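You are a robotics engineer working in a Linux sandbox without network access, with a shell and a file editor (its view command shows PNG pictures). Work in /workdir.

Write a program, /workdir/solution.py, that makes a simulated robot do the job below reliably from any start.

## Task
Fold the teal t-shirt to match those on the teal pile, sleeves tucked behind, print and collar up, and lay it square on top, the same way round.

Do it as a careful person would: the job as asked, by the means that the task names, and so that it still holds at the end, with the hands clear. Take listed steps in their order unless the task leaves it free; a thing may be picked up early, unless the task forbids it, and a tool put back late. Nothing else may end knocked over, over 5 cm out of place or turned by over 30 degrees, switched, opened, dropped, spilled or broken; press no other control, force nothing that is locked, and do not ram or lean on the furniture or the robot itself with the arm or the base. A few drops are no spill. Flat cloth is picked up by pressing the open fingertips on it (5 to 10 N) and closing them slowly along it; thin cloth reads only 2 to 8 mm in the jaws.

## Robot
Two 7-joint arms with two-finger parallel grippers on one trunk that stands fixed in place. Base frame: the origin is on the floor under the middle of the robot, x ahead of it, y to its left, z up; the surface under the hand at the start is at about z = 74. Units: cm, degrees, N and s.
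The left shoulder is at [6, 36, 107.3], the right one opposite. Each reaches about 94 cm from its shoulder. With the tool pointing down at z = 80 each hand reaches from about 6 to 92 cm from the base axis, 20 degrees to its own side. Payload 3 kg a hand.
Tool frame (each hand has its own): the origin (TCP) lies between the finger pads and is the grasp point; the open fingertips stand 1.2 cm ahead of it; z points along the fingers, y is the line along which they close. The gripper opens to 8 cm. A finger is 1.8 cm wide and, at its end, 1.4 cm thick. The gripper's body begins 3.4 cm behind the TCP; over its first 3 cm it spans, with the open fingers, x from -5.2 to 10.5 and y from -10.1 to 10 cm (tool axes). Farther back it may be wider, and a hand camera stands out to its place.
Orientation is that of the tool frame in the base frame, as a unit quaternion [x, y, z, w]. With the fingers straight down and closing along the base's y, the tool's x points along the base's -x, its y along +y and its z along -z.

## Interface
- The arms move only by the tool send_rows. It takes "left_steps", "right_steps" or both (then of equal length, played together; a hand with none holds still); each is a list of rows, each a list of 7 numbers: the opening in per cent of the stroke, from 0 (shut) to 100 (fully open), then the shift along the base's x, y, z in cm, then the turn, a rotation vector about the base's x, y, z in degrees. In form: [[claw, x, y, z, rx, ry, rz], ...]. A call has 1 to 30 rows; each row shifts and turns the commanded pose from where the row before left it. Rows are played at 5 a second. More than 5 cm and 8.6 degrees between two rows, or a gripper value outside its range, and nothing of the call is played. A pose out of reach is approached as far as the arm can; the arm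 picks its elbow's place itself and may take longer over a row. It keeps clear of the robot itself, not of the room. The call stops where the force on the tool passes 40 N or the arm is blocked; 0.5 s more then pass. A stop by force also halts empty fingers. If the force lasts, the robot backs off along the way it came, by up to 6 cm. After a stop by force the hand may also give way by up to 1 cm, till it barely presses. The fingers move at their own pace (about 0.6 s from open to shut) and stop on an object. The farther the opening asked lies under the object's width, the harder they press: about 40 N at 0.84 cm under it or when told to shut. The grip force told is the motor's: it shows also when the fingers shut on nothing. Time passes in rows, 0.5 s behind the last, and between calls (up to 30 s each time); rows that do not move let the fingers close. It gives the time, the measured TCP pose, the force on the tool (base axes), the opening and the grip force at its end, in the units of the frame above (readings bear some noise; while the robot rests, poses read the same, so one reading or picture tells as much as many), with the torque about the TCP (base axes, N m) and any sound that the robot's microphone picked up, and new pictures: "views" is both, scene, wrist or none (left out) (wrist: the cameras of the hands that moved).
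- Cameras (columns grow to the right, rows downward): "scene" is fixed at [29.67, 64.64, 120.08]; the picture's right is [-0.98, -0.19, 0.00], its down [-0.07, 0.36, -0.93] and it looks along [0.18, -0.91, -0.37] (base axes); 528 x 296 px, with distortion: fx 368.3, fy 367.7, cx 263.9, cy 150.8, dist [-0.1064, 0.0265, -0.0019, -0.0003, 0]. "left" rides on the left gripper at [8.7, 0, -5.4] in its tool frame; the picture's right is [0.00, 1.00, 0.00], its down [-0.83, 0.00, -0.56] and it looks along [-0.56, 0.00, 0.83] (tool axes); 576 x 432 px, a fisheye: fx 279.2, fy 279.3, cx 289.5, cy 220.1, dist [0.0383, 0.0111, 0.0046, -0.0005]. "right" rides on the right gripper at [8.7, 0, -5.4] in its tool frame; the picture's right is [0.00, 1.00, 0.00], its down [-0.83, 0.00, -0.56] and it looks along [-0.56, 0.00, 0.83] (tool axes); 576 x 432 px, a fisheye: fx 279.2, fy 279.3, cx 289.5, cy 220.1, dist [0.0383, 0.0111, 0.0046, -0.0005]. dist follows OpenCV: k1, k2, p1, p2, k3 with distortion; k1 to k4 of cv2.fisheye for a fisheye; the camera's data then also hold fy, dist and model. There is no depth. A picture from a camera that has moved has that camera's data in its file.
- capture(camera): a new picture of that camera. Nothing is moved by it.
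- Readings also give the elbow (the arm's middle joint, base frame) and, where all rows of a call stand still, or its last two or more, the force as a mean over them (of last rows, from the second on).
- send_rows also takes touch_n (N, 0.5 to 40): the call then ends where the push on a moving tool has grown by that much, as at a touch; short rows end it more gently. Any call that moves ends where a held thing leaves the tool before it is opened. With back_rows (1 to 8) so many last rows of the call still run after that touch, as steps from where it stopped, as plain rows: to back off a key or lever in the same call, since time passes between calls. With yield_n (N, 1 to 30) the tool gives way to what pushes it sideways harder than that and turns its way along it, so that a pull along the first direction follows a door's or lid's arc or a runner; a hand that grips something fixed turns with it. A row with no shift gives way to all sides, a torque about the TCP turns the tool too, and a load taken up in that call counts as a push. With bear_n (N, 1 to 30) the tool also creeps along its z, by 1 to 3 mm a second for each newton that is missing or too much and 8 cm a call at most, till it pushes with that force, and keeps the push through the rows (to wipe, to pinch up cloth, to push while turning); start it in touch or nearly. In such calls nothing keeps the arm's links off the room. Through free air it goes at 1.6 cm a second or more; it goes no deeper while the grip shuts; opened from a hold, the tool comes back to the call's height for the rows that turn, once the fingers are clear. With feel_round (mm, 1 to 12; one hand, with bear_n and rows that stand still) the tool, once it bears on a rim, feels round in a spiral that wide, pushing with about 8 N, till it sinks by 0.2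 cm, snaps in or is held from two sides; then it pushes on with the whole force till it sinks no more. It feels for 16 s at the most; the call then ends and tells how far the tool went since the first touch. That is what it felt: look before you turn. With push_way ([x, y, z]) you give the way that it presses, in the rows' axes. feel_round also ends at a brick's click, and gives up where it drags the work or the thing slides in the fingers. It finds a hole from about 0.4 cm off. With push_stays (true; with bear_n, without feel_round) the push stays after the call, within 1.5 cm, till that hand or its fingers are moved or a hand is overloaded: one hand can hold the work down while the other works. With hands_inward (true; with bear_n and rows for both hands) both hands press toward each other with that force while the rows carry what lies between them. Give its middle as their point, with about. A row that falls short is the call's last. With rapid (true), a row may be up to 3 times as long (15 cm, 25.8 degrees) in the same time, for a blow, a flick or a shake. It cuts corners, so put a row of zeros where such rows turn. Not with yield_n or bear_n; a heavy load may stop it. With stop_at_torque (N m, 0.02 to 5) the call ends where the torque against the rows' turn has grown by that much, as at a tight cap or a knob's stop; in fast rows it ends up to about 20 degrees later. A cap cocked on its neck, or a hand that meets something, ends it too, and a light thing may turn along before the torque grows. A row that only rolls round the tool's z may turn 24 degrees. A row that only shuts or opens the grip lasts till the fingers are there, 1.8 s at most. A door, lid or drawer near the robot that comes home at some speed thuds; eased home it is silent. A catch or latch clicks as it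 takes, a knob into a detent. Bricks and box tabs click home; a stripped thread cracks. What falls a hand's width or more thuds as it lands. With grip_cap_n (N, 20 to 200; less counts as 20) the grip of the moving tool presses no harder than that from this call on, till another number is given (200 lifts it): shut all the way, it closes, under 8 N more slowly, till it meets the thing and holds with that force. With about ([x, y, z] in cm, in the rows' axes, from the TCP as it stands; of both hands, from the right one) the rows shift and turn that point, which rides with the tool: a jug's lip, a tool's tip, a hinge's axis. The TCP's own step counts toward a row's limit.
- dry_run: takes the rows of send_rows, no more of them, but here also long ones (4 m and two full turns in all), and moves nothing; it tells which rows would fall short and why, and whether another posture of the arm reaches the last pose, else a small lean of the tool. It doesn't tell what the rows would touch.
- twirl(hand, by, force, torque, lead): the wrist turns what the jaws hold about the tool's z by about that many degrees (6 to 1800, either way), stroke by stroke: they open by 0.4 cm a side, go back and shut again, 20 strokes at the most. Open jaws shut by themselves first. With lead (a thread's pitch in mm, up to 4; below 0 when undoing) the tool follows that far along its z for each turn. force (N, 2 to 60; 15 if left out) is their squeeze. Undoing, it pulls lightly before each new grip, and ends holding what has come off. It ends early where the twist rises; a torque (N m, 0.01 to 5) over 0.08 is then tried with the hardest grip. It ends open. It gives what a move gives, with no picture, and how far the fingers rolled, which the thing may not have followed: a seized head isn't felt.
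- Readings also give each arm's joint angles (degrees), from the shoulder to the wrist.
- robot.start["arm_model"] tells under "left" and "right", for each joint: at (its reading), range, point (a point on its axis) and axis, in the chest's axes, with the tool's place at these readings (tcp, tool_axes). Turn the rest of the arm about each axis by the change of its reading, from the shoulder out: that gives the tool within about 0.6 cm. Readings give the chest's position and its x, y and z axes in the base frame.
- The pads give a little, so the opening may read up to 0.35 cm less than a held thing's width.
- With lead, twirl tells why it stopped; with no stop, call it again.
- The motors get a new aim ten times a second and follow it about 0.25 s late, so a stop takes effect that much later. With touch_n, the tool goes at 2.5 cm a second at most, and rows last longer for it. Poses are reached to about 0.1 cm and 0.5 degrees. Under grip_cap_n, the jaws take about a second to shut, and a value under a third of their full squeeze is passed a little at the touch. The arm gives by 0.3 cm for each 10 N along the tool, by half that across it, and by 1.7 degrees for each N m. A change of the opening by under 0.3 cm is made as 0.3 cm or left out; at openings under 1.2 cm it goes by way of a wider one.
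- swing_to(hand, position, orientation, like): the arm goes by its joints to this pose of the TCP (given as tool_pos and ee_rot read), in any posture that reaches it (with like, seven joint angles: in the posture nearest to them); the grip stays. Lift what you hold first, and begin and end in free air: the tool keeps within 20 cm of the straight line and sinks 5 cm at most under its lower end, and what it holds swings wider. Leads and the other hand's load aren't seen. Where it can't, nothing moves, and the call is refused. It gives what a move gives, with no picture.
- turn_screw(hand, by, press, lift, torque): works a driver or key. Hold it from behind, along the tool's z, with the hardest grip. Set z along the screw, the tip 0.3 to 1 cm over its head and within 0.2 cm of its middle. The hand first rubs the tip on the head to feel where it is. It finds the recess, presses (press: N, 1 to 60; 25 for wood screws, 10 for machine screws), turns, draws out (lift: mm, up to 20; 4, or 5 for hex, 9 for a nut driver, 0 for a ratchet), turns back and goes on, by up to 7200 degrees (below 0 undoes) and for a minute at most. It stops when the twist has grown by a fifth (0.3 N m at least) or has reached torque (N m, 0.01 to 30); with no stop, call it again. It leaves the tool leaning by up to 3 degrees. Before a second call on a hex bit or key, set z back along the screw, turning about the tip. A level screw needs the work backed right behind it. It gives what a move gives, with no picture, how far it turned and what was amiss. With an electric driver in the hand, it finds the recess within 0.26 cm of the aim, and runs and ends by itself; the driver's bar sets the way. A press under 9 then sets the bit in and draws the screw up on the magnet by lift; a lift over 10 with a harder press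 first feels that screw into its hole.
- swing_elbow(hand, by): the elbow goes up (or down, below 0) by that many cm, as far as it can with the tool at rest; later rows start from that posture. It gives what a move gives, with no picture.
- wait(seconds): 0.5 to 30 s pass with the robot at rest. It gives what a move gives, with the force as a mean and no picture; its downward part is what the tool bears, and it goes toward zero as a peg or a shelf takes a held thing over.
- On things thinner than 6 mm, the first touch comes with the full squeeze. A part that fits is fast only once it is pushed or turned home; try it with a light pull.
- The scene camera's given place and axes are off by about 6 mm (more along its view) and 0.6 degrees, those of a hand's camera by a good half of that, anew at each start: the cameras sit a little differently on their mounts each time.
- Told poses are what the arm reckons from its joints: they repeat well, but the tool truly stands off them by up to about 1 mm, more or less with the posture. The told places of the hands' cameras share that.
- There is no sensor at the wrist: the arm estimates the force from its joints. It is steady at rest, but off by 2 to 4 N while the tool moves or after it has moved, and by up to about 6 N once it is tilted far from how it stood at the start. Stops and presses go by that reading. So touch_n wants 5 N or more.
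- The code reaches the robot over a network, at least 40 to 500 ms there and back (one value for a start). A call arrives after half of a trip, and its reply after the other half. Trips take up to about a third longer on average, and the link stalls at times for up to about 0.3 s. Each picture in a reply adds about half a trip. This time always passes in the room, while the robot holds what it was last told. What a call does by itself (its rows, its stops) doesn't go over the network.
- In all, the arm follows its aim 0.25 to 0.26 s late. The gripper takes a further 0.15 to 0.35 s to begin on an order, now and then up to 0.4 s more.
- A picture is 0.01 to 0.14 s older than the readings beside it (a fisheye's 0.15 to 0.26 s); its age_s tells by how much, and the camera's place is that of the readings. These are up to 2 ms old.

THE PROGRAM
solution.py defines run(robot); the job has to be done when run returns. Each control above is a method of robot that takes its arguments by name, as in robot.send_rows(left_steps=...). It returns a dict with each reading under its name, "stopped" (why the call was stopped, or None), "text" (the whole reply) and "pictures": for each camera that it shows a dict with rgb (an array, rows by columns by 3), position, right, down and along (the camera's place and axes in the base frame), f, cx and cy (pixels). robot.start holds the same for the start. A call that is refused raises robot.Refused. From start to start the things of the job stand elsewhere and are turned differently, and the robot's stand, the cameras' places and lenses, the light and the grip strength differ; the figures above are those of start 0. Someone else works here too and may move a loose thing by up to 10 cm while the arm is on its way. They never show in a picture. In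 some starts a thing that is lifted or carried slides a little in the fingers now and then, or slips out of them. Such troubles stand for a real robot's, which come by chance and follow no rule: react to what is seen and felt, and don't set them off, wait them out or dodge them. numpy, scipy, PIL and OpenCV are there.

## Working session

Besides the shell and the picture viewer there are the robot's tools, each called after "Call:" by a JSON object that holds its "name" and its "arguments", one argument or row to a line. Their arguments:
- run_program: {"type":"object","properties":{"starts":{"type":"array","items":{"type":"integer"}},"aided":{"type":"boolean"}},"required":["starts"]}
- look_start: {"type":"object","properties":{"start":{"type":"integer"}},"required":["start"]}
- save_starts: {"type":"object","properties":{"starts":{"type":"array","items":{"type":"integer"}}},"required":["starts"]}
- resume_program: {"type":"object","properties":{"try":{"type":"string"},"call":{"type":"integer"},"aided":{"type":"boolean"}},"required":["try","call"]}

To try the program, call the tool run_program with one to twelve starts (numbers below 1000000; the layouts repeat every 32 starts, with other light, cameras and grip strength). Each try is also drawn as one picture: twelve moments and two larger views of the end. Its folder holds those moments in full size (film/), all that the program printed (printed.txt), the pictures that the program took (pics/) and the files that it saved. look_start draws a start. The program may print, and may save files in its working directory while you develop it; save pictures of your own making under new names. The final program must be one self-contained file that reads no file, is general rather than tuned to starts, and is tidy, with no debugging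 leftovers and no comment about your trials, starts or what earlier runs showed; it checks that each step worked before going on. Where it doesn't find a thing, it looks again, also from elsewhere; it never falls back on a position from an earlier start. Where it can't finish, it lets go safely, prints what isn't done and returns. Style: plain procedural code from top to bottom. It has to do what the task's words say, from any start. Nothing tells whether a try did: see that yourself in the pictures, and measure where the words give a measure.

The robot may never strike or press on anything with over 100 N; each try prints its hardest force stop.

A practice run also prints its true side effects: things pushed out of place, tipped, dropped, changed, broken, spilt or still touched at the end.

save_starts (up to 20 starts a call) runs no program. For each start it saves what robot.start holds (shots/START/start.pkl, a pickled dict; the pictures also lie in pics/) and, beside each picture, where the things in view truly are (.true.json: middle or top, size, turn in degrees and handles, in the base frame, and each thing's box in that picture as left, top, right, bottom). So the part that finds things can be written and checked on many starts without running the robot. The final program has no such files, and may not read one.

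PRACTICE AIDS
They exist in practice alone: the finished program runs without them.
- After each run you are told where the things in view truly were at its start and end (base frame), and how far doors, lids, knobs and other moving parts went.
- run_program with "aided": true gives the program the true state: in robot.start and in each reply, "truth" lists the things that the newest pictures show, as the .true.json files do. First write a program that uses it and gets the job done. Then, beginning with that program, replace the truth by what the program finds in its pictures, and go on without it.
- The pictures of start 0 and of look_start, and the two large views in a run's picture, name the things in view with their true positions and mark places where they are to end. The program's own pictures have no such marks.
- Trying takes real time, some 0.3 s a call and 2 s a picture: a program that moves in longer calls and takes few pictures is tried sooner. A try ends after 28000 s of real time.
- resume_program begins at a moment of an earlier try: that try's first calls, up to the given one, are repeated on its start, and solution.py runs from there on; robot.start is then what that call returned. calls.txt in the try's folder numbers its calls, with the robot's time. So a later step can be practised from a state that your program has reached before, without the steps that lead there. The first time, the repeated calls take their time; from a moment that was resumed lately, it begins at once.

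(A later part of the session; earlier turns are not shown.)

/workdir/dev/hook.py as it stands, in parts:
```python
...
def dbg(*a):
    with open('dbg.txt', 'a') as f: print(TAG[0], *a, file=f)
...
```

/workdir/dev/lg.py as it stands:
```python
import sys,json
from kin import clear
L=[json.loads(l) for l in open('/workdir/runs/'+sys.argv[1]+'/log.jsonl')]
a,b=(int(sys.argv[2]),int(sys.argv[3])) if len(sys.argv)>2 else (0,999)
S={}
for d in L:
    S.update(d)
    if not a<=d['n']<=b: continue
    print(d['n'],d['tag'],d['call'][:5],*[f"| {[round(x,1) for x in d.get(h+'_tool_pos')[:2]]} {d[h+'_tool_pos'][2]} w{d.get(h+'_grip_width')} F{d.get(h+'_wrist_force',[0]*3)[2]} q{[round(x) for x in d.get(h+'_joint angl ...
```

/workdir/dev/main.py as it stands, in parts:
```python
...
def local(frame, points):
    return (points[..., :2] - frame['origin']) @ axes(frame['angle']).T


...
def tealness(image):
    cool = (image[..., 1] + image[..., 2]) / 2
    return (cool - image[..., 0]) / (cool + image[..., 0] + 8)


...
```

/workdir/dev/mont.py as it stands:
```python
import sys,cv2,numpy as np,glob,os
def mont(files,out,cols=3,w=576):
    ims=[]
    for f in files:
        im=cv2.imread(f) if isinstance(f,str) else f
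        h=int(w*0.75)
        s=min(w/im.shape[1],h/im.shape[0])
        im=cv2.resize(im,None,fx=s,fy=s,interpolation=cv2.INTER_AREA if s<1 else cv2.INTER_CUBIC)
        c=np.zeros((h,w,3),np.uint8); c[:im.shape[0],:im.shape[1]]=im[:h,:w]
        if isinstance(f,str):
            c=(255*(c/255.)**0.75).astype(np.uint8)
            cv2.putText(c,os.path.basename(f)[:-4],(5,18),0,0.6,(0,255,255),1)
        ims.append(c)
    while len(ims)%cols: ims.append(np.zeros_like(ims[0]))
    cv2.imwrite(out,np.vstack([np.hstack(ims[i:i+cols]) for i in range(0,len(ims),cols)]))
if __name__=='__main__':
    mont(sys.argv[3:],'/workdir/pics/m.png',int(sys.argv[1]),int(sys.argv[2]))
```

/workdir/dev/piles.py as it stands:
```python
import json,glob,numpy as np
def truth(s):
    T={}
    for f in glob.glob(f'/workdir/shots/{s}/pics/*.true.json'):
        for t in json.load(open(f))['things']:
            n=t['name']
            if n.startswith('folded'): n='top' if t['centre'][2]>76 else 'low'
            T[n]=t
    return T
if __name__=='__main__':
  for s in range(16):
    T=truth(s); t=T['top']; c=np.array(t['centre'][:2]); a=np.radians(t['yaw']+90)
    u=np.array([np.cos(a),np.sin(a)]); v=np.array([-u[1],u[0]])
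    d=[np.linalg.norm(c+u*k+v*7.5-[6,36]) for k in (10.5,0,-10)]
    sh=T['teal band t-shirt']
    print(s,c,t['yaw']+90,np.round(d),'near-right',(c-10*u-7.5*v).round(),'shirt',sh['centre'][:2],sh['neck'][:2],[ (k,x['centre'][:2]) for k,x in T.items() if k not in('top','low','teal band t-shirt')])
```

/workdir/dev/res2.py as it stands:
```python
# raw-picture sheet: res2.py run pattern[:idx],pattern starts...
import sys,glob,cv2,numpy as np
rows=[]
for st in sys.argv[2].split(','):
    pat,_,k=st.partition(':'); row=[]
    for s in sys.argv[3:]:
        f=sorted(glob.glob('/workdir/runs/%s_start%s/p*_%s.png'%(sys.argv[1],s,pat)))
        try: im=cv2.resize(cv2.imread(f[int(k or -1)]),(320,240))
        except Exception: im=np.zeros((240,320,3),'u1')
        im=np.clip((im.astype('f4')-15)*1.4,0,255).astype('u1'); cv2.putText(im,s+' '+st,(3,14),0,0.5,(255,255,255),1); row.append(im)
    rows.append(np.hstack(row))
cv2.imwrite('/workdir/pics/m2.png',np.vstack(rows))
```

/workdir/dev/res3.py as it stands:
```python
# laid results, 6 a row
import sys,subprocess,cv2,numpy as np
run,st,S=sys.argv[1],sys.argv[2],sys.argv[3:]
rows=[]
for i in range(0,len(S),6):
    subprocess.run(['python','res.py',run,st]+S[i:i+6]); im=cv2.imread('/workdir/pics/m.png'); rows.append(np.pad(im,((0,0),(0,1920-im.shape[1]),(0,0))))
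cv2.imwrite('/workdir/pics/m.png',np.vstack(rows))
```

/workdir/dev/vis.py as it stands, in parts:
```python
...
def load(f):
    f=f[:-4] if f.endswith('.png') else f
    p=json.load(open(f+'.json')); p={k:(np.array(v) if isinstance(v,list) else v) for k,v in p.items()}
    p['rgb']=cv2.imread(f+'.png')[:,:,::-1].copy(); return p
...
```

Call:
{"name": "run_program", "arguments": {
  "starts": [2,9,4,13,15,6,0,7,11,12,1,3],
  "aided": true
}}

```text
start 2: the program ran to its end; ended at 199 s after 65 calls; force stops 0; side effects: none; picture: runs/018_start2/film.png
truly, at the start (base frame, cm): teal band t-shirt middle [54.9, 1.9, 74.2], its own corners (two of the hem, then the upper outer ends) [[29.5, -11.0, 74.2], [34.6, 21.9, 74.2], [70.1, 25.1, 74.3], [62.4, -24.8, 74.3]], the middle of its top edge [74.9, -1.2, 74.2], 100% lying open; folded teal t-shirt middle [44.0, -42.3, 77.1], turned -97.0 degrees; cleaning caddy middle [45.6, 49.0, 75.3], turned -90.0 degrees; folded teal t-shirt middle [45.0, -42.6, 75.0], turned -99.0 degrees
truly, at the end (base frame, cm): teal band t-shirt middle [43.3, -42.7, 79.5], its own corners (two of the hem, then the upper outer ends) [[55.2, -38.7, 79.2], [51.8, -46.6, 79.0], [43.1, -38.7, 79.2], [42.0, -46.4, 79.5]], the middle of its top edge [53.6, -43.8, 79.1], 27% lying open; folded teal t-shirt middle [44.0, -42.3, 77.1], turned -97.0 degrees; folded teal t-shirt middle [45.0, -42.6, 75.0], turned -99.0 degrees

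start 9: the program ran to its end; ended at 235 s after 84 calls; force stops 1, the hardest at 40 N; side effects: none; picture: runs/018_start9/film.png
truly, at the start (base frame, cm): teal band t-shirt middle [50.8, -2.1, 74.2], its own corners (two of the hem, then the upper outer ends) [[27.4, -18.3, 74.2], [28.0, 15.0, 74.2], [62.7, 22.9, 74.3], [61.8, -27.5, 74.2]], the middle of its top edge [71.1, -2.5, 74.2], 100% lying open; cleaning caddy middle [45.5, 49.0, 75.3], turned -90.0 degrees; folded teal t-shirt middle [39.2, -33.1, 77.1], turned -83.0 degrees; folded teal t-shirt middle [40.4, -32.2, 75.0], turned -86.0 degrees
truly, at the end (base frame, cm): teal band t-shirt middle [38.3, -32.8, 79.4], its own corners (two of the hem, then the upper outer ends) [[48.3, -27.0, 79.8], [49.3, -33.9, 79.8], [37.5, -27.6, 79.6], [36.8, -37.1, 79.1]], the middle of its top edge [48.8, -33.4, 79.6], 26% lying open; folded teal t-shirt middle [39.1, -33.0, 77.1], turned -84.0 degrees; folded teal t-shirt middle [40.3, -32.2, 75.0], turned -87.0 degrees
Looking again: a layer of the shirt stayed on the table

start 4: the program ran to its end; ended at 272 s after 86 calls; force stops 2, the hardest at 40 N; side effects: none; picture: runs/018_start4/film.png
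truly, at the start (base frame, cm): teal band t-shirt middle [59.2, 11.0, 74.2], its own corners (two of the hem, then the upper outer ends) [[32.1, 2.1, 74.2], [42.1, 33.9, 74.2], [77.7, 31.7, 74.3], [62.6, -16.5, 74.3]], the middle of its top edge [78.5, 5.0, 74.2], 100% lying open; folded teal t-shirt middle [51.9, -34.7, 77.1], turned -106.0 degrees; folded teal t-shirt middle [52.9, -34.6, 75.0], turned -109.0 degrees; cleaning caddy middle [50.5, 54.0, 75.3], turned -90.0 degrees
truly, at the end (base frame, cm): teal band t-shirt middle [50.6, -34.5, 79.6], its own corners (two of the hem, then the upper outer ends) [[62.9, -32.8, 80.3], [60.5, -39.6, 79.5], [51.0, -30.8, 80.1], [48.2, -37.2, 79.9]], the middle of its top edge [58.9, -38.1, 79.2], 27% lying open; folded teal t-shirt middle [51.9, -34.7, 77.1], turned -106.0 degrees; folded teal t-shirt middle [52.9, -34.6, 75.0], turned -109.0 degrees
Looking again: a layer of the shirt stayed on the table

start 13: the program ran to its end; ended at 267 s after 87 calls; force stops 0; side effects: none; picture: runs/018_start13/film.png
truly, at the start (base frame, cm): teal band t-shirt middle [53.0, 0.6, 74.2], its own corners (two of the hem, then the upper outer ends) [[29.7, -15.8, 74.2], [30.1, 17.5, 74.2], [64.8, 25.7, 74.3], [64.2, -24.8, 74.3]], the middle of its top edge [73.3, 0.3, 74.2], 100% lying open; cleaning caddy middle [50.6, 44.0, 75.3], turned -90.0 degrees; folded teal t-shirt middle [52.0, -49.9, 77.1], turned -80.0 degrees; folded teal t-shirt middle [53.1, -48.7, 75.0], turned -83.0 degrees
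truly, at the end (base frame, cm): teal band t-shirt middle [51.9, -50.4, 79.6], its own corners (two of the hem, then the upper outer ends) [[62.1, -43.9, 79.3], [61.9, -50.7, 79.4], [51.3, -45.4, 79.8], [52.6, -53.3, 79.2]], the middle of its top edge [60.7, -49.4, 78.7], 26% lying open; folded teal t-shirt middle [52.0, -49.9, 77.1], turned -80.0 degrees; folded teal t-shirt middle [53.1, -48.7, 75.0], turned -83.0 degrees
Looking again: a layer of the shirt stayed on the table

start 15: the program ran to its end; ended at 215 s after 74 calls; force stops 0; side effects: none; picture: runs/018_start15/film.png
truly, at the start (base frame, cm): teal band t-shirt middle [52.6, 9.0, 74.2], its own corners (two of the hem, then the upper outer ends) [[31.4, -10.1, 74.2], [27.8, 23.1, 74.2], [61.3, 35.3, 74.3], [66.7, -14.9, 74.3]], the middle of its top edge [72.8, 11.1, 74.2], 100% lying open; folded teal t-shirt middle [44.1, -34.3, 77.1], turned -99.0 degrees; folded teal t-shirt middle [45.1, -34.6, 75.0], turned -101.0 degrees; cleaning caddy middle [45.6, 54.0, 75.3], turned -90.0 degrees
truly, at the end (base frame, cm): teal band t-shirt middle [56.4, -36.2, 78.0], its own corners (two of the hem, then the upper outer ends) [[60.1, -33.4, 74.3], [58.9, -39.6, 74.5], [61.0, -31.4, 77.8], [58.0, -41.2, 77.2]], the middle of its top edge [59.4, -37.3, 74.2], 20% lying open; folded teal t-shirt middle [44.1, -34.3, 77.1], turned -99.0 degrees; folded teal t-shirt middle [45.1, -34.6, 75.0], turned -101.0 degrees
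Not done, the shirt does not lie folded on the pile: the shirt sticks out over the pile

start 6: the program ran to its end; ended at 373 s after 126 calls; force stops 2, the hardest at 40 N; side effects: none; picture: runs/018_start6/film.png
truly, at the start (base frame, cm): teal band t-shirt middle [48.8, 5.6, 74.2], its own corners (two of the hem, then the upper outer ends) [[25.1, -10.3, 74.2], [26.2, 23.0, 74.2], [61.1, 30.5, 74.3], [59.5, -20.0, 74.3]], the middle of its top edge [69.1, 5.0, 74.2], 100% lying open; folded teal t-shirt middle [52.2, -35.4, 77.1], turned -84.0 degrees; folded teal t-shirt middle [53.4, -34.6, 75.0], turned -87.0 degrees; cleaning caddy middle [45.5, 54.0, 75.3], turned -90.0 degrees
truly, at the end (base frame, cm): teal band t-shirt middle [50.9, -34.8, 79.7], its own corners (two of the hem, then the upper outer ends) [[58.5, -30.2, 79.7], [62.4, -36.4, 80.3], [49.8, -29.2, 80.5], [50.2, -39.8, 79.9]], the middle of its top edge [58.7, -34.9, 78.9], 26% lying open; folded teal t-shirt middle [52.4, -35.0, 77.1], turned -83.0 degrees; folded teal t-shirt middle [53.6, -34.2, 75.0], turned -86.0 degrees
Looking again: the shirt no longer lies where it was seen
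Looking again: a layer of the shirt stayed on the table
Looking again: a layer of the shirt stayed on the table
Not done, the shirt does not lie folded on the pile: the print does not lie square on top

start 0: the program ran to its end; ended at 218 s after 75 calls; force stops 0; side effects: none; picture: runs/018_start0/film.png
truly, at the start (base frame, cm): teal band t-shirt middle [52.3, 1.8, 74.2], its own corners (two of the hem, then the upper outer ends) [[31.8, -18.1, 74.2], [27.0, 14.9, 74.2], [60.0, 28.5, 74.3], [67.4, -21.5, 74.3]], the middle of its top edge [72.4, 4.8, 74.2], 100% lying open; folded teal t-shirt middle [47.7, -47.4, 77.1], turned -72.0 degrees; cleaning caddy middle [45.5, 44.0, 75.3], turned -90.0 degrees; folded teal t-shirt middle [48.6, -46.3, 75.0], turned -74.0 degrees
truly, at the end (base frame, cm): teal band t-shirt middle [48.7, -46.9, 79.7], its own corners (two of the hem, then the upper outer ends) [[56.8, -41.0, 79.2], [57.9, -46.7, 79.1], [49.3, -40.9, 80.5], [51.3, -50.6, 79.2]], the middle of its top edge [58.2, -46.3, 79.2], 24% lying open; folded teal t-shirt middle [47.7, -47.4, 77.1], turned -72.0 degrees; folded teal t-shirt middle [48.6, -46.3, 75.0], turned -74.0 degrees
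Not done, the shirt does not lie folded on the pile: the print does not lie square on top

start 7: the program ran to its end; ended at 210 s after 65 calls; force stops 0; side effects: none; picture: runs/018_start7/film.png
truly, at the start (base frame, cm): teal band t-shirt middle [55.0, 4.9, 74.2], its own corners (two of the hem, then the upper outer ends) [[29.7, -8.2, 74.2], [34.5, 24.7, 74.2], [70.0, 28.3, 74.3], [62.7, -21.7, 74.3]], the middle of its top edge [75.1, 2.0, 74.2], 100% lying open; folded teal t-shirt middle [43.4, -36.1, 77.1], turned -99.0 degrees; folded teal t-shirt middle [44.4, -36.4, 75.0], turned -101.0 degrees; cleaning caddy middle [45.5, 49.0, 75.3], turned -90.0 degrees
truly, at the end (base frame, cm): teal band t-shirt middle [42.4, -36.5, 79.3], its own corners (two of the hem, then the upper outer ends) [[53.1, -34.2, 79.3], [50.6, -42.4, 79.3], [45.7, -32.3, 79.9], [41.7, -38.4, 78.9]], the middle of its top edge [52.3, -39.9, 79.3], 27% lying open; folded teal t-shirt middle [43.4, -36.1, 77.1], turned -99.0 degrees; folded teal t-shirt middle [44.4, -36.4, 75.0], turned -101.0 degrees

start 11: the program ran to its end; ended at 248 s after 92 calls; force stops 0; side effects: none; picture: runs/018_start11/film.png
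truly, at the start (base frame, cm): teal band t-shirt middle [52.3, 6.1, 74.2], its own corners (two of the hem, then the upper outer ends) [[30.0, -11.7, 74.2], [28.4, 21.6, 74.2], [62.6, 31.8, 74.3], [65.0, -18.6, 74.3]], the middle of its top edge [72.6, 7.0, 74.2], 100% lying open; folded teal t-shirt middle [43.8, -38.0, 77.1], turned -82.0 degrees; folded teal t-shirt middle [44.9, -37.0, 75.0], turned -85.0 degrees; cleaning caddy middle [45.5, 49.0, 75.3], turned -90.0 degrees
truly, at the end (base frame, cm): teal band t-shirt middle [48.7, -36.9, 79.3], its own corners (two of the hem, then the upper outer ends) [[55.5, -32.7, 78.1], [55.8, -39.0, 78.6], [51.2, -30.4, 79.5], [48.0, -41.0, 79.0]], the middle of its top edge [56.8, -37.2, 74.3], 24% lying open; folded teal t-shirt middle [43.8, -38.0, 77.1], turned -82.0 degrees; folded teal t-shirt middle [44.9, -37.0, 75.0], turned -85.0 degrees
Looking again: a layer of the shirt stayed on the table
Not done, the shirt does not lie folded on the pile: the print does not lie square on top

start 12: the program ran to its end; ended at 213 s after 64 calls; force stops 0; side effects: none; picture: runs/018_start12/film.png
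truly, at the start (base frame, cm): teal band t-shirt middle [48.7, 5.1, 74.2], its own corners (two of the hem, then the upper outer ends) [[26.1, -12.2, 74.2], [25.1, 21.1, 74.2], [59.4, 30.7, 74.3], [60.9, -19.7, 74.3]], the middle of its top edge [69.0, 5.7, 74.2], 100% lying open; cleaning caddy middle [45.5, 49.0, 75.3], turned -90.0 degrees; folded teal t-shirt middle [43.9, -39.9, 77.1], turned -79.0 degrees; folded teal t-shirt middle [45.0, -38.6, 75.0], turned -82.0 degrees
truly, at the end (base frame, cm): teal band t-shirt middle [43.1, -40.3, 79.5], its own corners (two of the hem, then the upper outer ends) [[51.9, -35.1, 79.3], [53.7, -41.4, 78.8], [43.9, -35.6, 80.0], [43.4, -43.0, 79.8]], the middle of its top edge [53.7, -40.3, 80.0], 26% lying open; folded teal t-shirt middle [43.9, -39.9, 77.1], turned -79.0 degrees; folded teal t-shirt middle [45.0, -38.6, 75.0], turned -82.0 degrees

start 1: the program ran to its end; ended at 191 s after 65 calls; force stops 0; side effects: none; picture: runs/018_start1/film.png
truly, at the start (base frame, cm): teal band t-shirt middle [57.4, 4.4, 74.2], its own corners (two of the hem, then the upper outer ends) [[32.5, -9.5, 74.2], [36.3, 23.6, 74.2], [71.7, 28.2, 74.3], [66.0, -21.9, 74.3]], the middle of its top edge [77.6, 2.2, 74.2], 100% lying open; folded teal t-shirt middle [50.7, -40.5, 77.1], turned -65.0 degrees; folded teal t-shirt middle [51.4, -39.9, 75.0], turned -67.0 degrees; cleaning caddy middle [45.5, 49.0, 75.3], turned -90.0 degrees
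truly, at the end (base frame, cm): teal band t-shirt middle [50.2, -41.0, 79.5], its own corners (two of the hem, then the upper outer ends) [[56.8, -32.9, 79.2], [60.4, -38.7, 79.8], [50.0, -36.4, 79.8], [52.9, -43.8, 79.1]], the middle of its top edge [60.0, -37.4, 79.5], 26% lying open; folded teal t-shirt middle [50.7, -40.5, 77.1], turned -65.0 degrees; folded teal t-shirt middle [51.4, -39.9, 75.0], turned -67.0 degrees

start 3: the program ran to its end; ended at 204 s after 65 calls; force stops 0; side effects: none; picture: runs/018_start3/film.png
truly, at the start (base frame, cm): teal band t-shirt middle [53.7, 6.5, 74.2], its own corners (two of the hem, then the upper outer ends) [[35.5, -15.5, 74.2], [27.1, 16.7, 74.2], [58.4, 33.8, 74.3], [71.2, -15.0, 74.3]], the middle of its top edge [73.3, 11.6, 74.2], 100% lying open; folded teal t-shirt middle [43.5, -38.2, 77.1], turned -103.0 degrees; folded teal t-shirt middle [44.4, -38.2, 75.0], turned -105.0 degrees; cleaning caddy middle [45.5, 49.0, 75.3], turned -90.0 degrees
truly, at the end (base frame, cm): teal band t-shirt middle [42.5, -37.8, 79.3], its own corners (two of the hem, then the upper outer ends) [[52.6, -35.0, 80.1], [51.7, -45.1, 80.2], [44.0, -32.9, 79.5], [41.1, -41.6, 79.0]], the middle of its top edge [51.5, -41.1, 78.8], 28% lying open; folded teal t-shirt middle [43.5, -38.2, 77.1], turned -103.0 degrees; folded teal t-shirt middle [44.4, -38.2, 75.0], turned -105.0 degrees
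```

```bash
cd /workdir/dev; cat > sm.sh <<'E'
r=$1; shift
for s in "$@"; do d=../runs/${r}_start$s; echo "== $s" $(grep -E "^twist frame" $d/dbg.txt | head -1 | grep -o "wid.*") $(grep -o "top=[0-9.]*" $d/dbg.txt) $(grep -E " (behind|swing|depth|felt)|^(lift|lay|smooth) (pinch|print)" $d/dbg.txt | sed -E 's/np.float64//g; s/^[a-z]* //; s/z7[0-9.]*//g; s/[][(),]//g; s/swing 0.0//; s/behind 0.0 0.0 0.0/ok/') $(python - $d <<'P'
import sys,json
T=[json.loads(l) for l in open(sys.argv[1]+'/truth.txt')]
print('topz',[[t[2]['top_z'] for t in T if t[1]==k][-1:] for k in('laid','done')])
P
); done
E
bash sm.sh 018 2 9 4 13 15 6 0 7 11 12 1 3; python res3.py 018 laid,done 2 9 4 13 15 6 0 7 11 12 1 3
```

```text
== 2 wid=19.3 len=23.4 top=77.9 depth 4.7 pinch l0.67 r0.78 ok print 0.2 felt 80.04 print 1.0 topz [[82.5], [82.0]]
== 9 wid=18.7 len=22.5 top=78.1 depth 3.8 pinch l0.42 r0.80 behind 0.57 0.7 0.39 depth 4.8 pinch l0.80 r0.77 ok print 0.4 felt 79.75 print 0.6 topz [[82.0], [81.9]]
== 4 wid=18.8 len=22.2 top=78.3 depth 3.8 pinch l0.60 r0.47 behind 0.94 1.0 1.0 depth 4.8 pinch l0.80 r0.75 ok print 1.2 felt 80.29 print 1.6 topz [[82.4], [82.2]]
== 13 wid=18.4 len=22.4 top=78.1 depth 3.8 pinch l0.77 r0.79 behind 0.41 0.77 0.53 depth 4.8 pinch l0.84 r0.79 ok swing 16.0 print 0.6 felt 80.28 print 1.0 topz [[82.3], [82.1]]
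== 15 wid=18.6 len=23.5 top=77.9 depth 5.3 pinch l0.71 r0.82 ok print 0.4 felt 79.31 print 0.0 topz [[81.7], [81.9]]
== 6 wid=18.8 len=22.6 top=78.1 depth 3.8 pinch l0.50 r0.82 behind 0.8 0.73 0.95 depth 4.8 pinch l0.69 r0.67 behind 0.69 0.98 0.81 depth 5.8 pinch l0.86 r0.72 ok print 0.6 felt 80.29 print 2.8 topz [[82.6], [82.2]]
== 0 wid=18.8 len=23.1 top=78.1 depth 4.3 pinch l0.87 r0.66 ok print 0.2 felt 79.9 print 3.0 topz [[82.6], [82.6]]
== 7 wid=19.7 len=23.5 top=78.5 depth 5.3 pinch l0.63 r0.84 ok print 1.2 felt 80.74 print 1.8 topz [[82.4], [81.8]]
== 11 wid=18.5 len=22.8 top=78.1 depth 3.8 pinch l0.32 r0.70 behind 0.43 0.61 0.31 depth 4.8 pinch l0.86 r0.84 ok print 0.6 felt 79.7 print 3.8 topz [[82.4], [83.9]]
== 12 wid=18.5 len=23.2 top=78.3 depth 5.0 pinch l0.42 r0.64 ok print 0.8 felt 80.48 print 1.6 topz [[81.9], [81.5]]
== 1 wid=18.7 len=23.5 top=78.5 depth 5.7 pinch l0.67 r0.88 ok print 0.6 felt 80.92 print 1.0 topz [[82.3], [82.1]]
== 3 wid=19.4 len=22.3 top=78.5 depth 3.8 pinch l0.75 r0.64 ok print 0.4 felt 80.38 print 1.0 topz [[82.0], [81.7]]
```

View /workdir/pics/m.png

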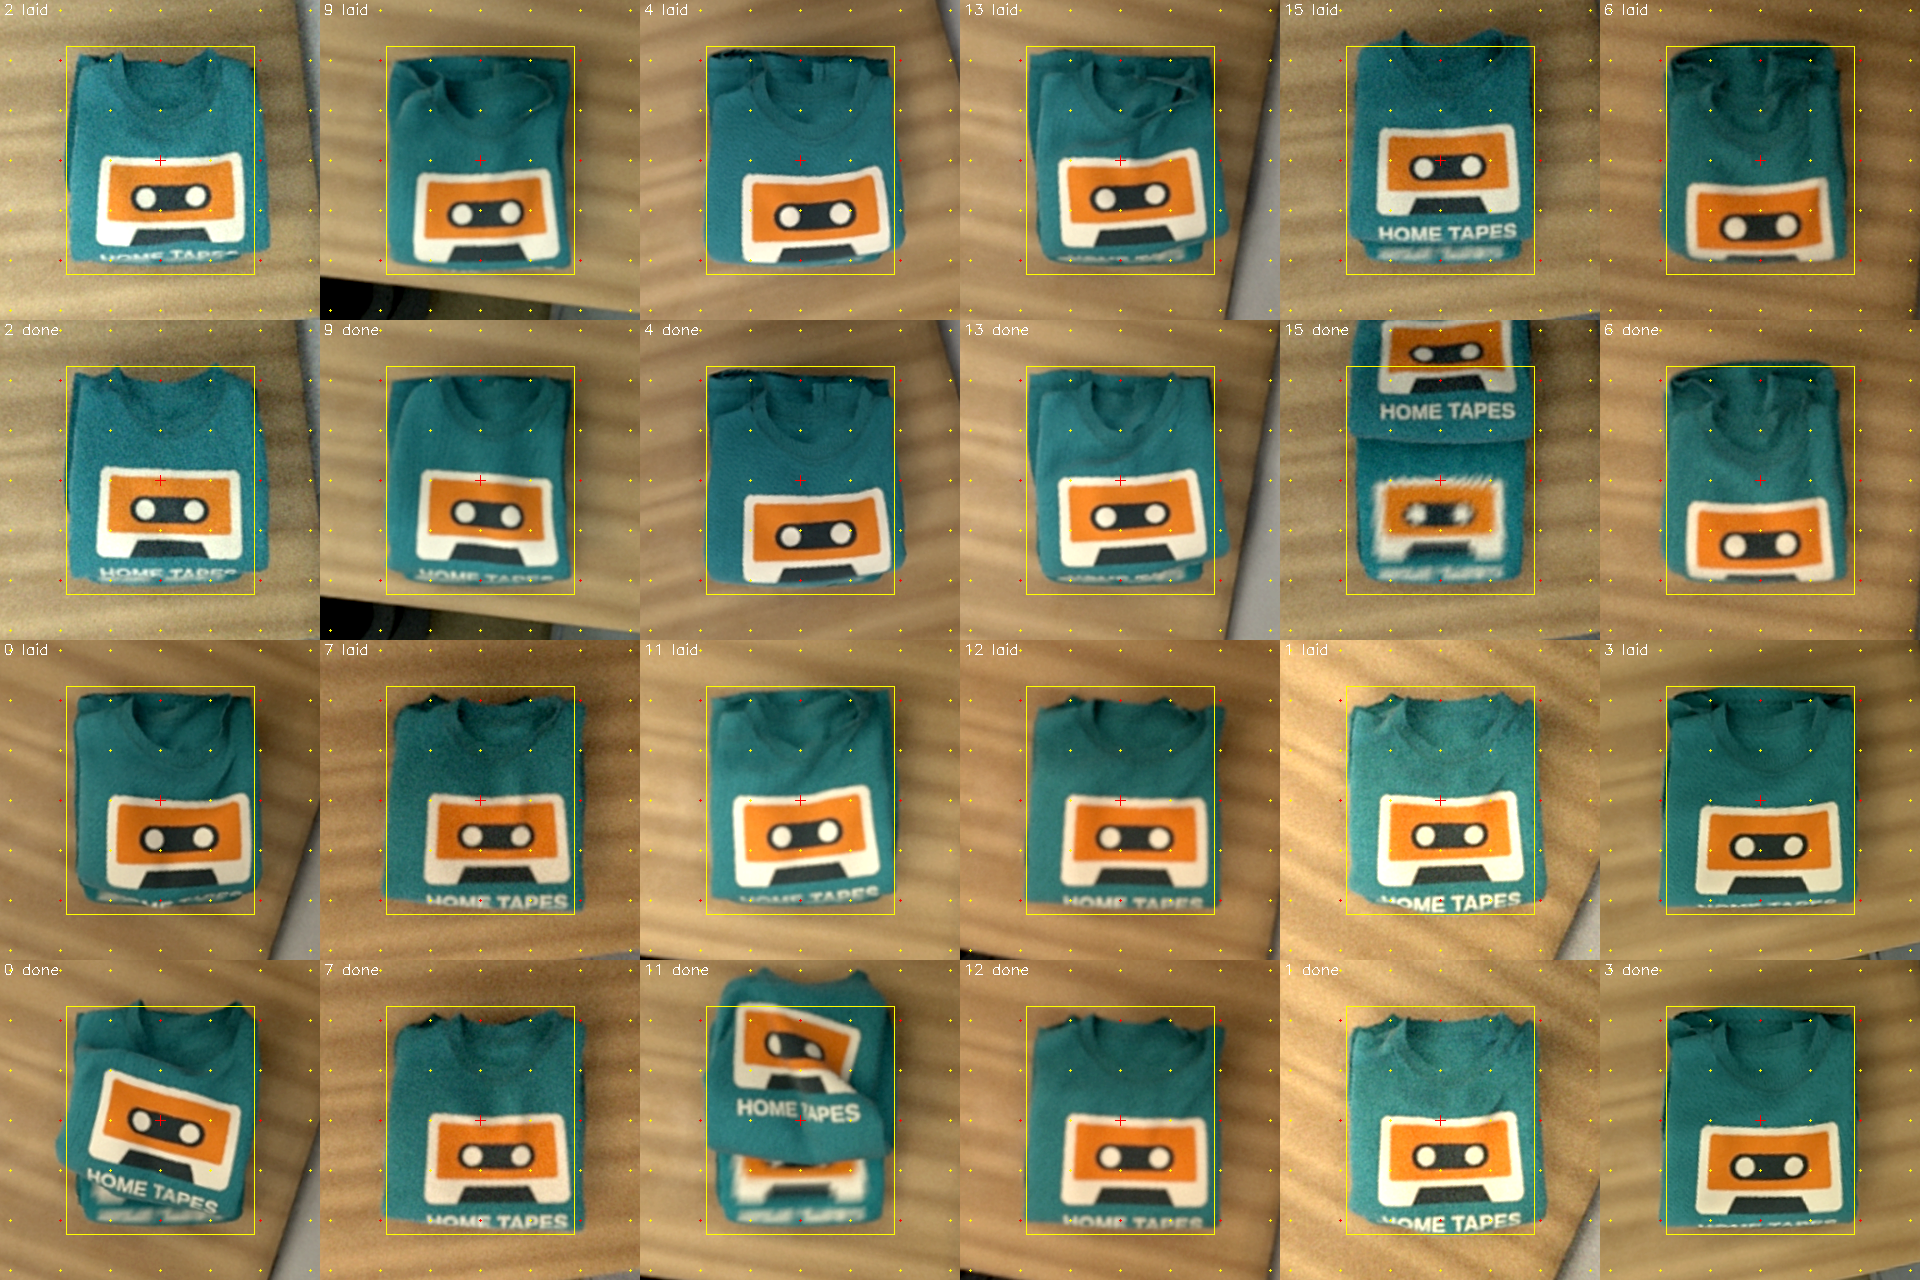

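```bash
cd /workdir/dev; python res2.py 018 lift_left:1,lift_right:1 9 13 11 6 4 3; python - <<'E'
import cv2,glob,numpy as np
rows=[cv2.imread('../pics/m2.png')]
for tag in ('laid','done'):
    row=[]
    for s in (2,9,7,12,1,3):
        im=cv2.imread(sorted(glob.glob('../runs/018_start%d/p*_%s_left.png'%(s,tag)))[-1])[200:360,160:420]
        im=np.clip((cv2.resize(im,(320,197),interpolation=cv2.INTER_CUBIC).astype('f4')-10)*1.7,0,255).astype('u1'); cv2.putText(im,'%d %s'%(s,tag),(3,14),0,0.5,(255,255,255),1); row.append(im)
    rows.append(np.hstack(row))
cv2.imwrite('../pics/m2.png',np.vstack(rows))
E
python lg.py 018_start0 | grep smooth | cut -c1-220 | head -5; for s in 9 4 6; do python lg.py 018_start$s | grep stopped | cut -c1-150; done; grep offset ../runs/018_start6/dbg.txt | head -8
```

```text
58 smooth send_ | [46.4,11.9] 120.19 w8.0 F2.0 q[12,-8,15,106,9,95,26] | [46.1,-47.8] 82.32 w7.99 F0.7 q[-1,10,-14,152,8,18,-40] 35.3 5 3 ymin -58 
59 smooth send_ | [46.4,11.9] 120.19 w8.0 F1.9 q[12,-8,15,106,9,95,26] | [46.0,-47.6] 81.1 w7.99 F1.6 q[-2,12,-13,152,10,16,-41] 34.9 5 3 ymin -58 
60 smooth send_ | [46.4,11.9] 120.18 w8.0 F2.2 q[12,-8,15,106,9,95,26] | [59.8,-43.1] 84.69 w7.99 F-1.8 q[4,21,-11,129,7,31,-31] 31.3 8 5 ymin -53 
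61 smooth send_ | [46.4,11.9] 120.18 w8.0 F2.5 q[12,-8,15,106,9,95,26] | [59.9,-43.2] 93.81 w7.99 F-2.1 q[5,10,-12,128,3,43,-28] 30.8 8 5 ymin -53 
66 smooth send_ | [46.3,11.9] 120.13 w8.0 F4.2 q[12,-8,15,106,9,95,26] | [54.2,-47.2] 110.74 w7.99 F-1.5 q[4,3,-15,107,-4,92,-11] 33.9 8 5 ymin -58 
22 half send_ | [30.1,4.9] 75.82 w0.64 F2.8 q[32,22,18,146,134,20,-4] | [29.9,-9.9] 75.79 w0.86 F5.5 q[30,19,14,153,129,24,-4] 1.0 8 8 ymin -48 stoppe
22 half send_ | [40.4,24.3] 75.76 w1.1 F1.2 q[39,22,-24,151,92,40,10] | [35.7,10.0] 75.84 w1.3 F2.5 q[82,36,-23,125,112,28,40] 2.2 8 8 ymin -43 stoppe
63 lift send_ | [58.1,3.9] 75.93 w3.1 F3.3 q[12,41,18,121,4,5,-65] | [59.0,-11.0] 75.77 w3.12 F4.2 q[8,38,16,124,14,8,94] 4.4 8 8 ymin -49 stopped in 
35 half send_ | [27.2,14.3] 75.69 w0.51 F10.0 q[27,16,14,160,128,27,-6] | [27.0,-0.8] 75.88 w0.59 F2.5 q[39,24,18,143,137,17,0] 1.1 8 8 ymin -48 stopp
94 lift send_ | [58.5,2.0] 76.0 w2.37 F7.0 q[12,42,19,118,2,7,-64] | [58.8,-12.7] 75.77 w2.21 F5.9 q[6,37,17,125,14,9,94] 4.1 8 8 ymin -49 stopped in 
side1 offset [0.3 0.3]
side1 offset [0.4 0.4]
side2 offset [0.3 0.4]
side2 offset [-0.3  0.9]
half offset None
half offset [0.3 0.9]
half offset [0.4 2.4]
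half offset [0.2 0.8]
```

View /workdir/pics/m2.png

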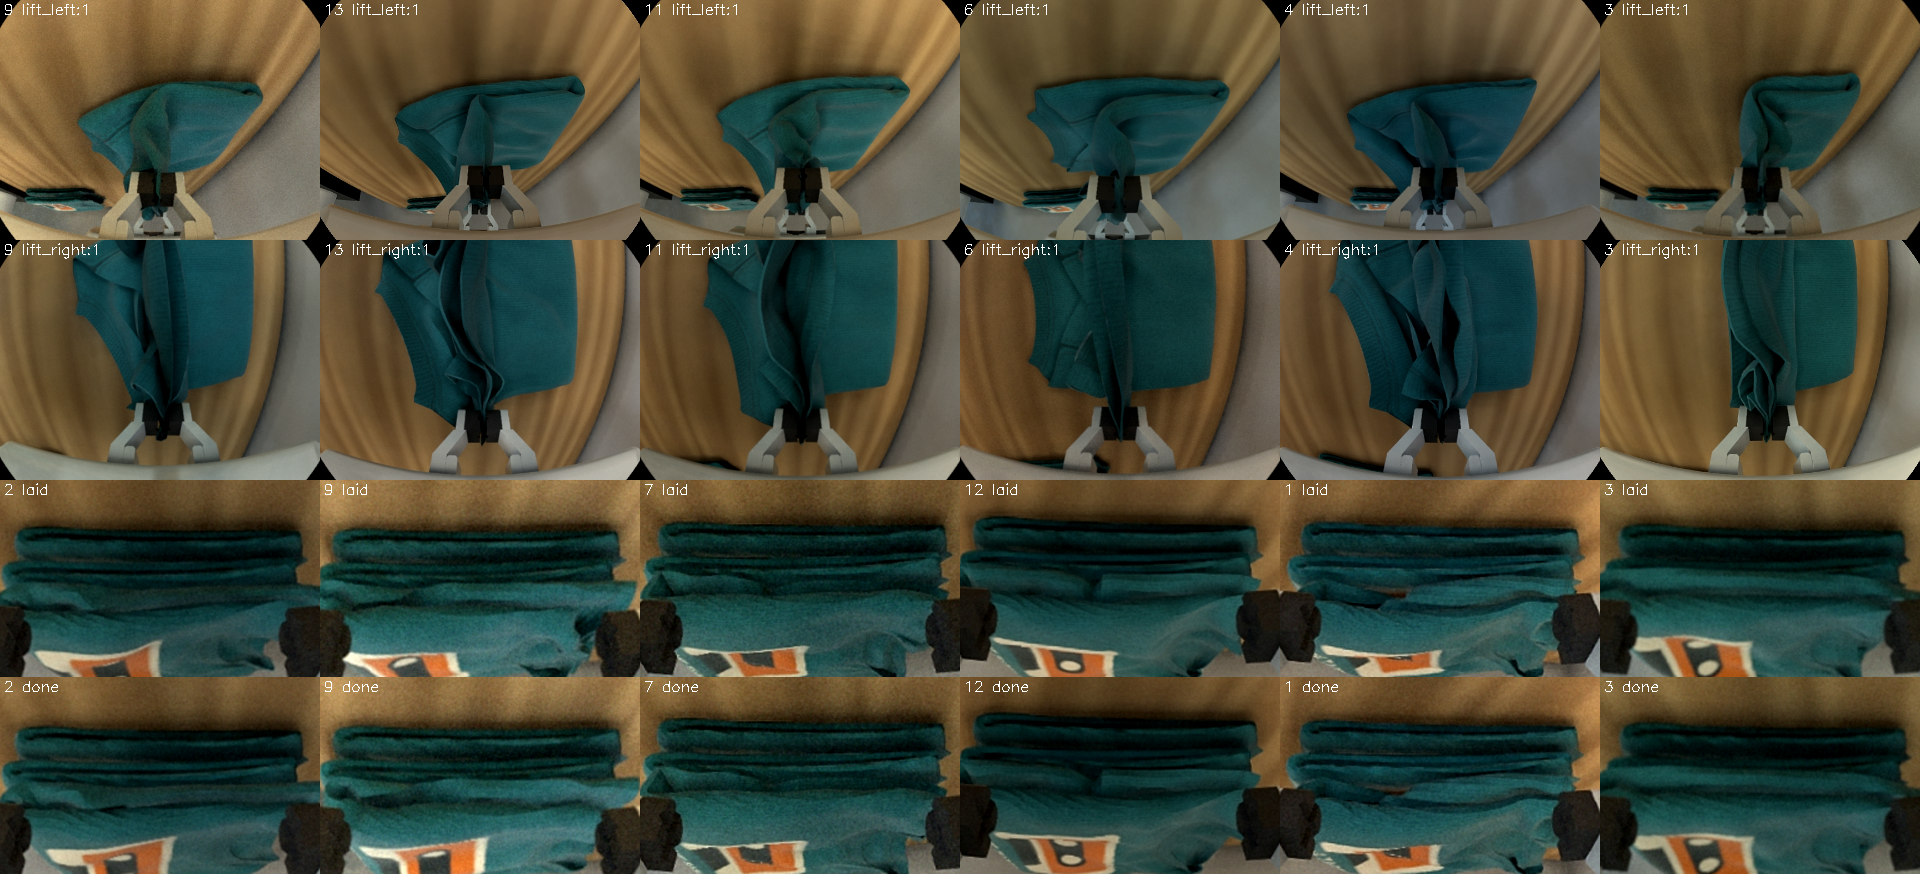

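```bash
cd /workdir/dev; tail -1 ../runs/018_start12/truth.txt; cat > meas.py <<'E'
# outline of the laid shirt + pile in the true pile's frame (from the picture), and true neck
import sys,glob,json,numpy as np,main as M
from vis import load
from piles import truth
run,tag=sys.argv[1:3]
for s in sys.argv[3:]:
    d='../runs/%s_start%s'%(run,s); t=truth(int(s))['top']; F=dict(origin=np.array(t['centre'][:2]),angle=t['yaw']+90)
    T=[q[2] for q in map(json.loads,open(d+'/truth.txt')) if q[1]==tag][-1]
    print(s,'mid',M.local(F,np.array(T['centre'])).round(1),'neck',M.local(F,np.array(T['neck'])).round(1),'corners',M.local(F,np.array(T['corners'])).round(1).tolist(),T['top_z'])
E
python meas.py 018 laid 2 9 4 13 15 6 0 7 11 12 1 3; cd ../runs/018_start6; python ../../dev/mont.py 3 560 $(ls p*_side2_left.png | tail -1) $(ls p*_half_left.png | head -1) $(ls p*_half_right.png | head -1); grep -E "^(side2|half) frame" dbg.txt
```

```text
[64, "smooth", {"name": "teal band t-shirt", "centre": [43.1, -40.3, 79.5], "corners": [[32.3, -32.4, 79.5], [35.3, -51.2, 79.6], [54.6, -48.1, 80.5], [51.7, -29.8, 78.6]], "top_z": 81.5, "own_corners": [[51.9, -35.1, 79.3], [53.7, -41.4, 78.8], [43.9, -35.6, 80.0], [43.4, -43.0, 79.8]], "lies_open": 0.26, "neck": [53.7, -40.3, 80.0]}]
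2 mid [-0.8 -0.5] neck [ 9.1 -0.4] corners [[-8.6, -10.1], [9.3, -9.6], [10.6, 8.3], [-9.9, 8.7]] 82.5
9 mid [-1.6  0.4] neck [ 8.2 -0.7] corners [[-9.5, 9.3], [-10.5, -8.8], [10.2, -8.8], [10.3, 8.7]] 82.0
4 mid [-1.3 -0.2] neck [ 7.7 -1.3] corners [[-8.8, -9.6], [9.9, -8.8], [10.5, 9.1], [-9.7, 9.0]] 82.4
13 mid [-0.2 -0.5] neck [ 8.5 -1.1] corners [[-9.5, 7.9], [-7.2, -10.3], [10.3, -8.8], [10.8, 9.4]] 82.3
15 mid [ 1.4 -0.1] neck [11.5 -0.9] corners [[-7.8, -9.0], [12.3, -8.7], [11.2, 8.3], [-7.9, 8.8]] 81.7
6 mid [-1.3  0.7] neck [ 6.4 -0.3] corners [[-8.9, 9.3], [-9.9, -8.2], [11.5, -6.5], [9.8, 9.1]] 82.6
0 mid [-0.4 -0.5] neck [ 9.2 -1.6] corners [[-8.3, 7.8], [-9.0, -9.3], [10.4, -8.8], [10.2, 8.3]] 82.6
7 mid [-0.9 -0.6] neck [ 9.3 -2.5] corners [[-10.9, -10.0], [9.3, -10.1], [9.4, 7.8], [-9.4, 9.1]] 82.4
11 mid [-0.3 -0.1] neck [ 9.3 -0.3] corners [[-9.6, 8.7], [-9.2, -9.2], [11.1, -8.6], [10.3, 9.1]] 82.4
12 mid [-1.  -0.2] neck [ 9.5 -2.3] corners [[-10.0, 9.6], [-10.6, -9.5], [8.9, -10.1], [9.6, 8.3]] 81.9
1 mid [-0.7 -0.2] neck [ 9.7 -1.1] corners [[-8.6, 9.1], [-9.6, -10.2], [9.6, -9.0], [9.1, 8.6]] 82.3
3 mid [-1.1  0.2] neck [ 8.4 -1. ] corners [[-9.9, -9.0], [10.6, -8.4], [9.9, 9.0], [-10.1, 9.9]] 82.0
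side2 frame ori=[25.4 14. ] ang=-0.8 wid=18.2 len=44.6
side2 frame ori=[25.3  4.7] ang=-0.4 wid=18.2 len=44.6
half frame ori=[25.4  4.7] ang=-0.2 wid=18.0 len=44.1
half frame ori=[48.   4.2] ang=2.0 wid=18.2 len=21.9
```

View /workdir/pics/m.png

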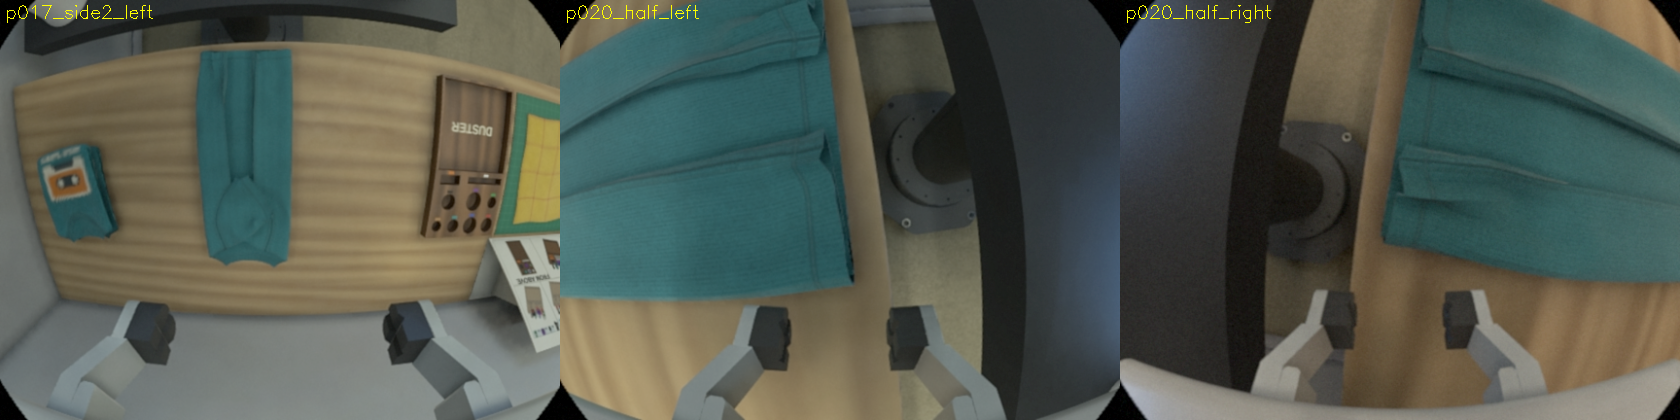

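```bash
cd /workdir/dev; cat > meas2.py <<'E'
import sys,json,numpy as np
def dims(T):
    c=np.array(T['corners'])[:,:2]; n=np.array(T['neck'][:2]); d=np.linalg.norm(c-n,axis=1); k=c[np.argsort(d)[2:]]; m=k.mean(0)
    v=(k[0]-k[1])/np.linalg.norm(k[0]-k[1]); u=np.array([v[1],-v[0]]); u*=np.sign((n-m)@u)
    h=(np.array(T['own_corners'])[:2,:2]-m)@u
    return 'neck %.1f far %.1f hem %.1f e %.1f w %.1f'%((n-m)@u,((c[np.argsort(d)[:2]]-m)@u).mean(),h.mean(),(n-m)@u-h.mean(),np.linalg.norm(k[0]-k[1]))
run,tag=sys.argv[1:3]
for s in sys.argv[3:]:
    T=[json.loads(l) for l in open('../runs/%s_start%s/truth.txt'%(run,s))]
    print(s,dims([q[2] for q in T if q[1]=='twist'][0]),'|',dims([q[2] for q in T if q[1]==tag][-1]))
E
python meas2.py 018 laid 2 15 0 7 12 1 3; python meas2.py 018 done 2 9 7 12 1 3;  python meas2.py 017 lay 9 14 6 10 13 7 11 12; python meas2.py 014 lay 0 8 5 1 3 13
python - <<'E'
from vis import *; import main as M
for c in ('left','right'):
    p=load('../runs/018_start6/p020_half_'+c); t=M.tealness(cv2.GaussianBlur(p['rgb'].astype('f4'),(0,0),1)); print(t[200,240:400:10].round(2), t[300:312:10,100:330:25].round(2))
E
```

```text
2 neck 21.0 far 20.3 hem 19.2 e 1.8 w 18.6 | neck 18.4 far 19.2 hem 18.4 e -0.0 w 18.8
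15 neck 22.1 far 21.3 hem 19.3 e 2.8 w 17.8 | neck 19.3 far 19.6 hem 18.7 e 0.6 w 17.8
0 neck 21.0 far 20.2 hem 19.4 e 1.6 w 18.7 | neck 17.8 far 18.9 hem 18.5 e -0.7 w 17.1
7 neck 21.7 far 21.0 hem 18.9 e 2.8 w 18.5 | neck 19.6 far 19.5 hem 18.8 e 0.8 w 19.2
12 neck 22.0 far 21.3 hem 19.0 e 3.0 w 18.8 | neck 19.9 far 19.5 hem 19.3 e 0.6 w 19.0
1 neck 21.1 far 20.1 hem 18.4 e 2.7 w 19.4 | neck 18.8 far 18.4 hem 18.1 e 0.7 w 19.3
3 neck 20.5 far 20.0 hem 19.6 e 0.8 w 18.8 | neck 18.4 far 20.3 hem 18.9 e -0.4 w 18.9
2 neck 21.0 far 20.3 hem 19.2 e 1.8 w 18.6 | neck 18.9 far 19.2 hem 18.7 e 0.2 w 18.8
9 neck 20.9 far 19.9 hem 20.4 e 0.5 w 17.7 | neck 18.6 far 19.4 hem 18.8 e -0.2 w 18.5
7 neck 21.7 far 21.0 hem 18.9 e 2.8 w 18.5 | neck 19.7 far 19.6 hem 18.9 e 0.8 w 19.2
12 neck 22.0 far 21.3 hem 19.0 e 3.0 w 18.8 | neck 19.9 far 19.6 hem 19.3 e 0.6 w 19.0
1 neck 21.1 far 20.1 hem 18.4 e 2.7 w 19.4 | neck 18.9 far 18.5 hem 18.2 e 0.7 w 19.2
3 neck 20.5 far 20.0 hem 19.6 e 0.8 w 18.8 | neck 18.4 far 20.3 hem 18.9 e -0.4 w 18.9
9 neck 21.4 far 21.0 hem 19.3 e 2.1 w 17.6 | neck 18.7 far 19.5 hem 19.4 e -0.6 w 17.9
14 neck 21.4 far 20.9 hem 19.7 e 1.8 w 17.6 | neck 18.3 far 19.4 hem 18.9 e -0.5 w 17.9
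6 neck 20.5 far 20.0 hem 20.0 e 0.6 w 17.8 | neck 16.4 far 19.0 hem 18.7 e -2.3 w 17.2
10 neck 20.9 far 20.2 hem 19.0 e 1.9 w 17.8 | neck 19.5 far 20.3 hem 20.3 e -0.8 w 17.8
13 neck 21.4 far 20.7 hem 18.3 e 3.1 w 18.6 | neck 17.8 far 18.3 hem 17.6 e 0.2 w 18.3
7 neck 21.7 far 20.9 hem 19.1 e 2.5 w 17.9 | neck 17.9 far 18.3 hem 18.5 e -0.6 w 17.6
11 neck 21.7 far 21.2 hem 19.2 e 2.5 w 17.7 | neck 18.6 far 19.1 hem 18.9 e -0.3 w 18.0
12 neck 22.2 far 21.7 hem 19.1 e 3.1 w 18.8 | neck 19.2 far 19.4 hem 18.7 e 0.5 w 18.6
0 neck 20.5 far 20.0 hem 20.1 e 0.5 w 17.6 | neck 17.6 far 20.2 hem 20.3 e -2.7 w 17.4
8 neck 20.4 far 19.5 hem 19.9 e 0.5 w 19.1 | neck 17.2 far 20.1 hem 18.7 e -1.5 w 19.1
5 neck 21.0 far 20.3 hem 19.9 e 1.1 w 18.6 | neck 17.6 far 19.4 hem 19.1 e -1.5 w 18.5
1 neck 21.5 far 20.8 hem 19.2 e 2.4 w 18.9 | neck 19.0 far 19.2 hem 18.9 e 0.0 w 19.0
3 neck 21.4 far 20.6 hem 19.1 e 2.3 w 18.7 | neck 19.0 far 18.9 hem 18.3 e 0.7 w 19.0
13 neck 20.4 far 19.6 hem 19.5 e 1.0 w 18.9 | neck 17.6 far 19.7 hem 18.6 e -1.1 w 18.6
[ 0.39  0.38  0.4   0.4   0.39  0.4  -0.11 -0.12 -0.12 -0.03  0.02  0.02
  0.02  0.04  0.04  0.05] [[ 0.34  0.36  0.36  0.37  0.32  0.26  0.05 -0.14 -0.14 -0.13]
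 [-0.05 -0.05 -0.07 -0.12 -0.14 -0.15 -0.14 -0.13 -0.15 -0.14]]
[-0.1  -0.18 -0.2  -0.2   0.34  0.24  0.31  0.3   0.28  0.31  0.3   0.31
  0.31  0.32  0.31  0.29] [[-0.03 -0.09 -0.11 -0.12 -0.05 -0.06 -0.22 -0.21 -0.22 -0.22]
 [-0.04 -0.1  -0.12 -0.11 -0.03 -0.05 -0.23 -0.21 -0.21 -0.22]]
```

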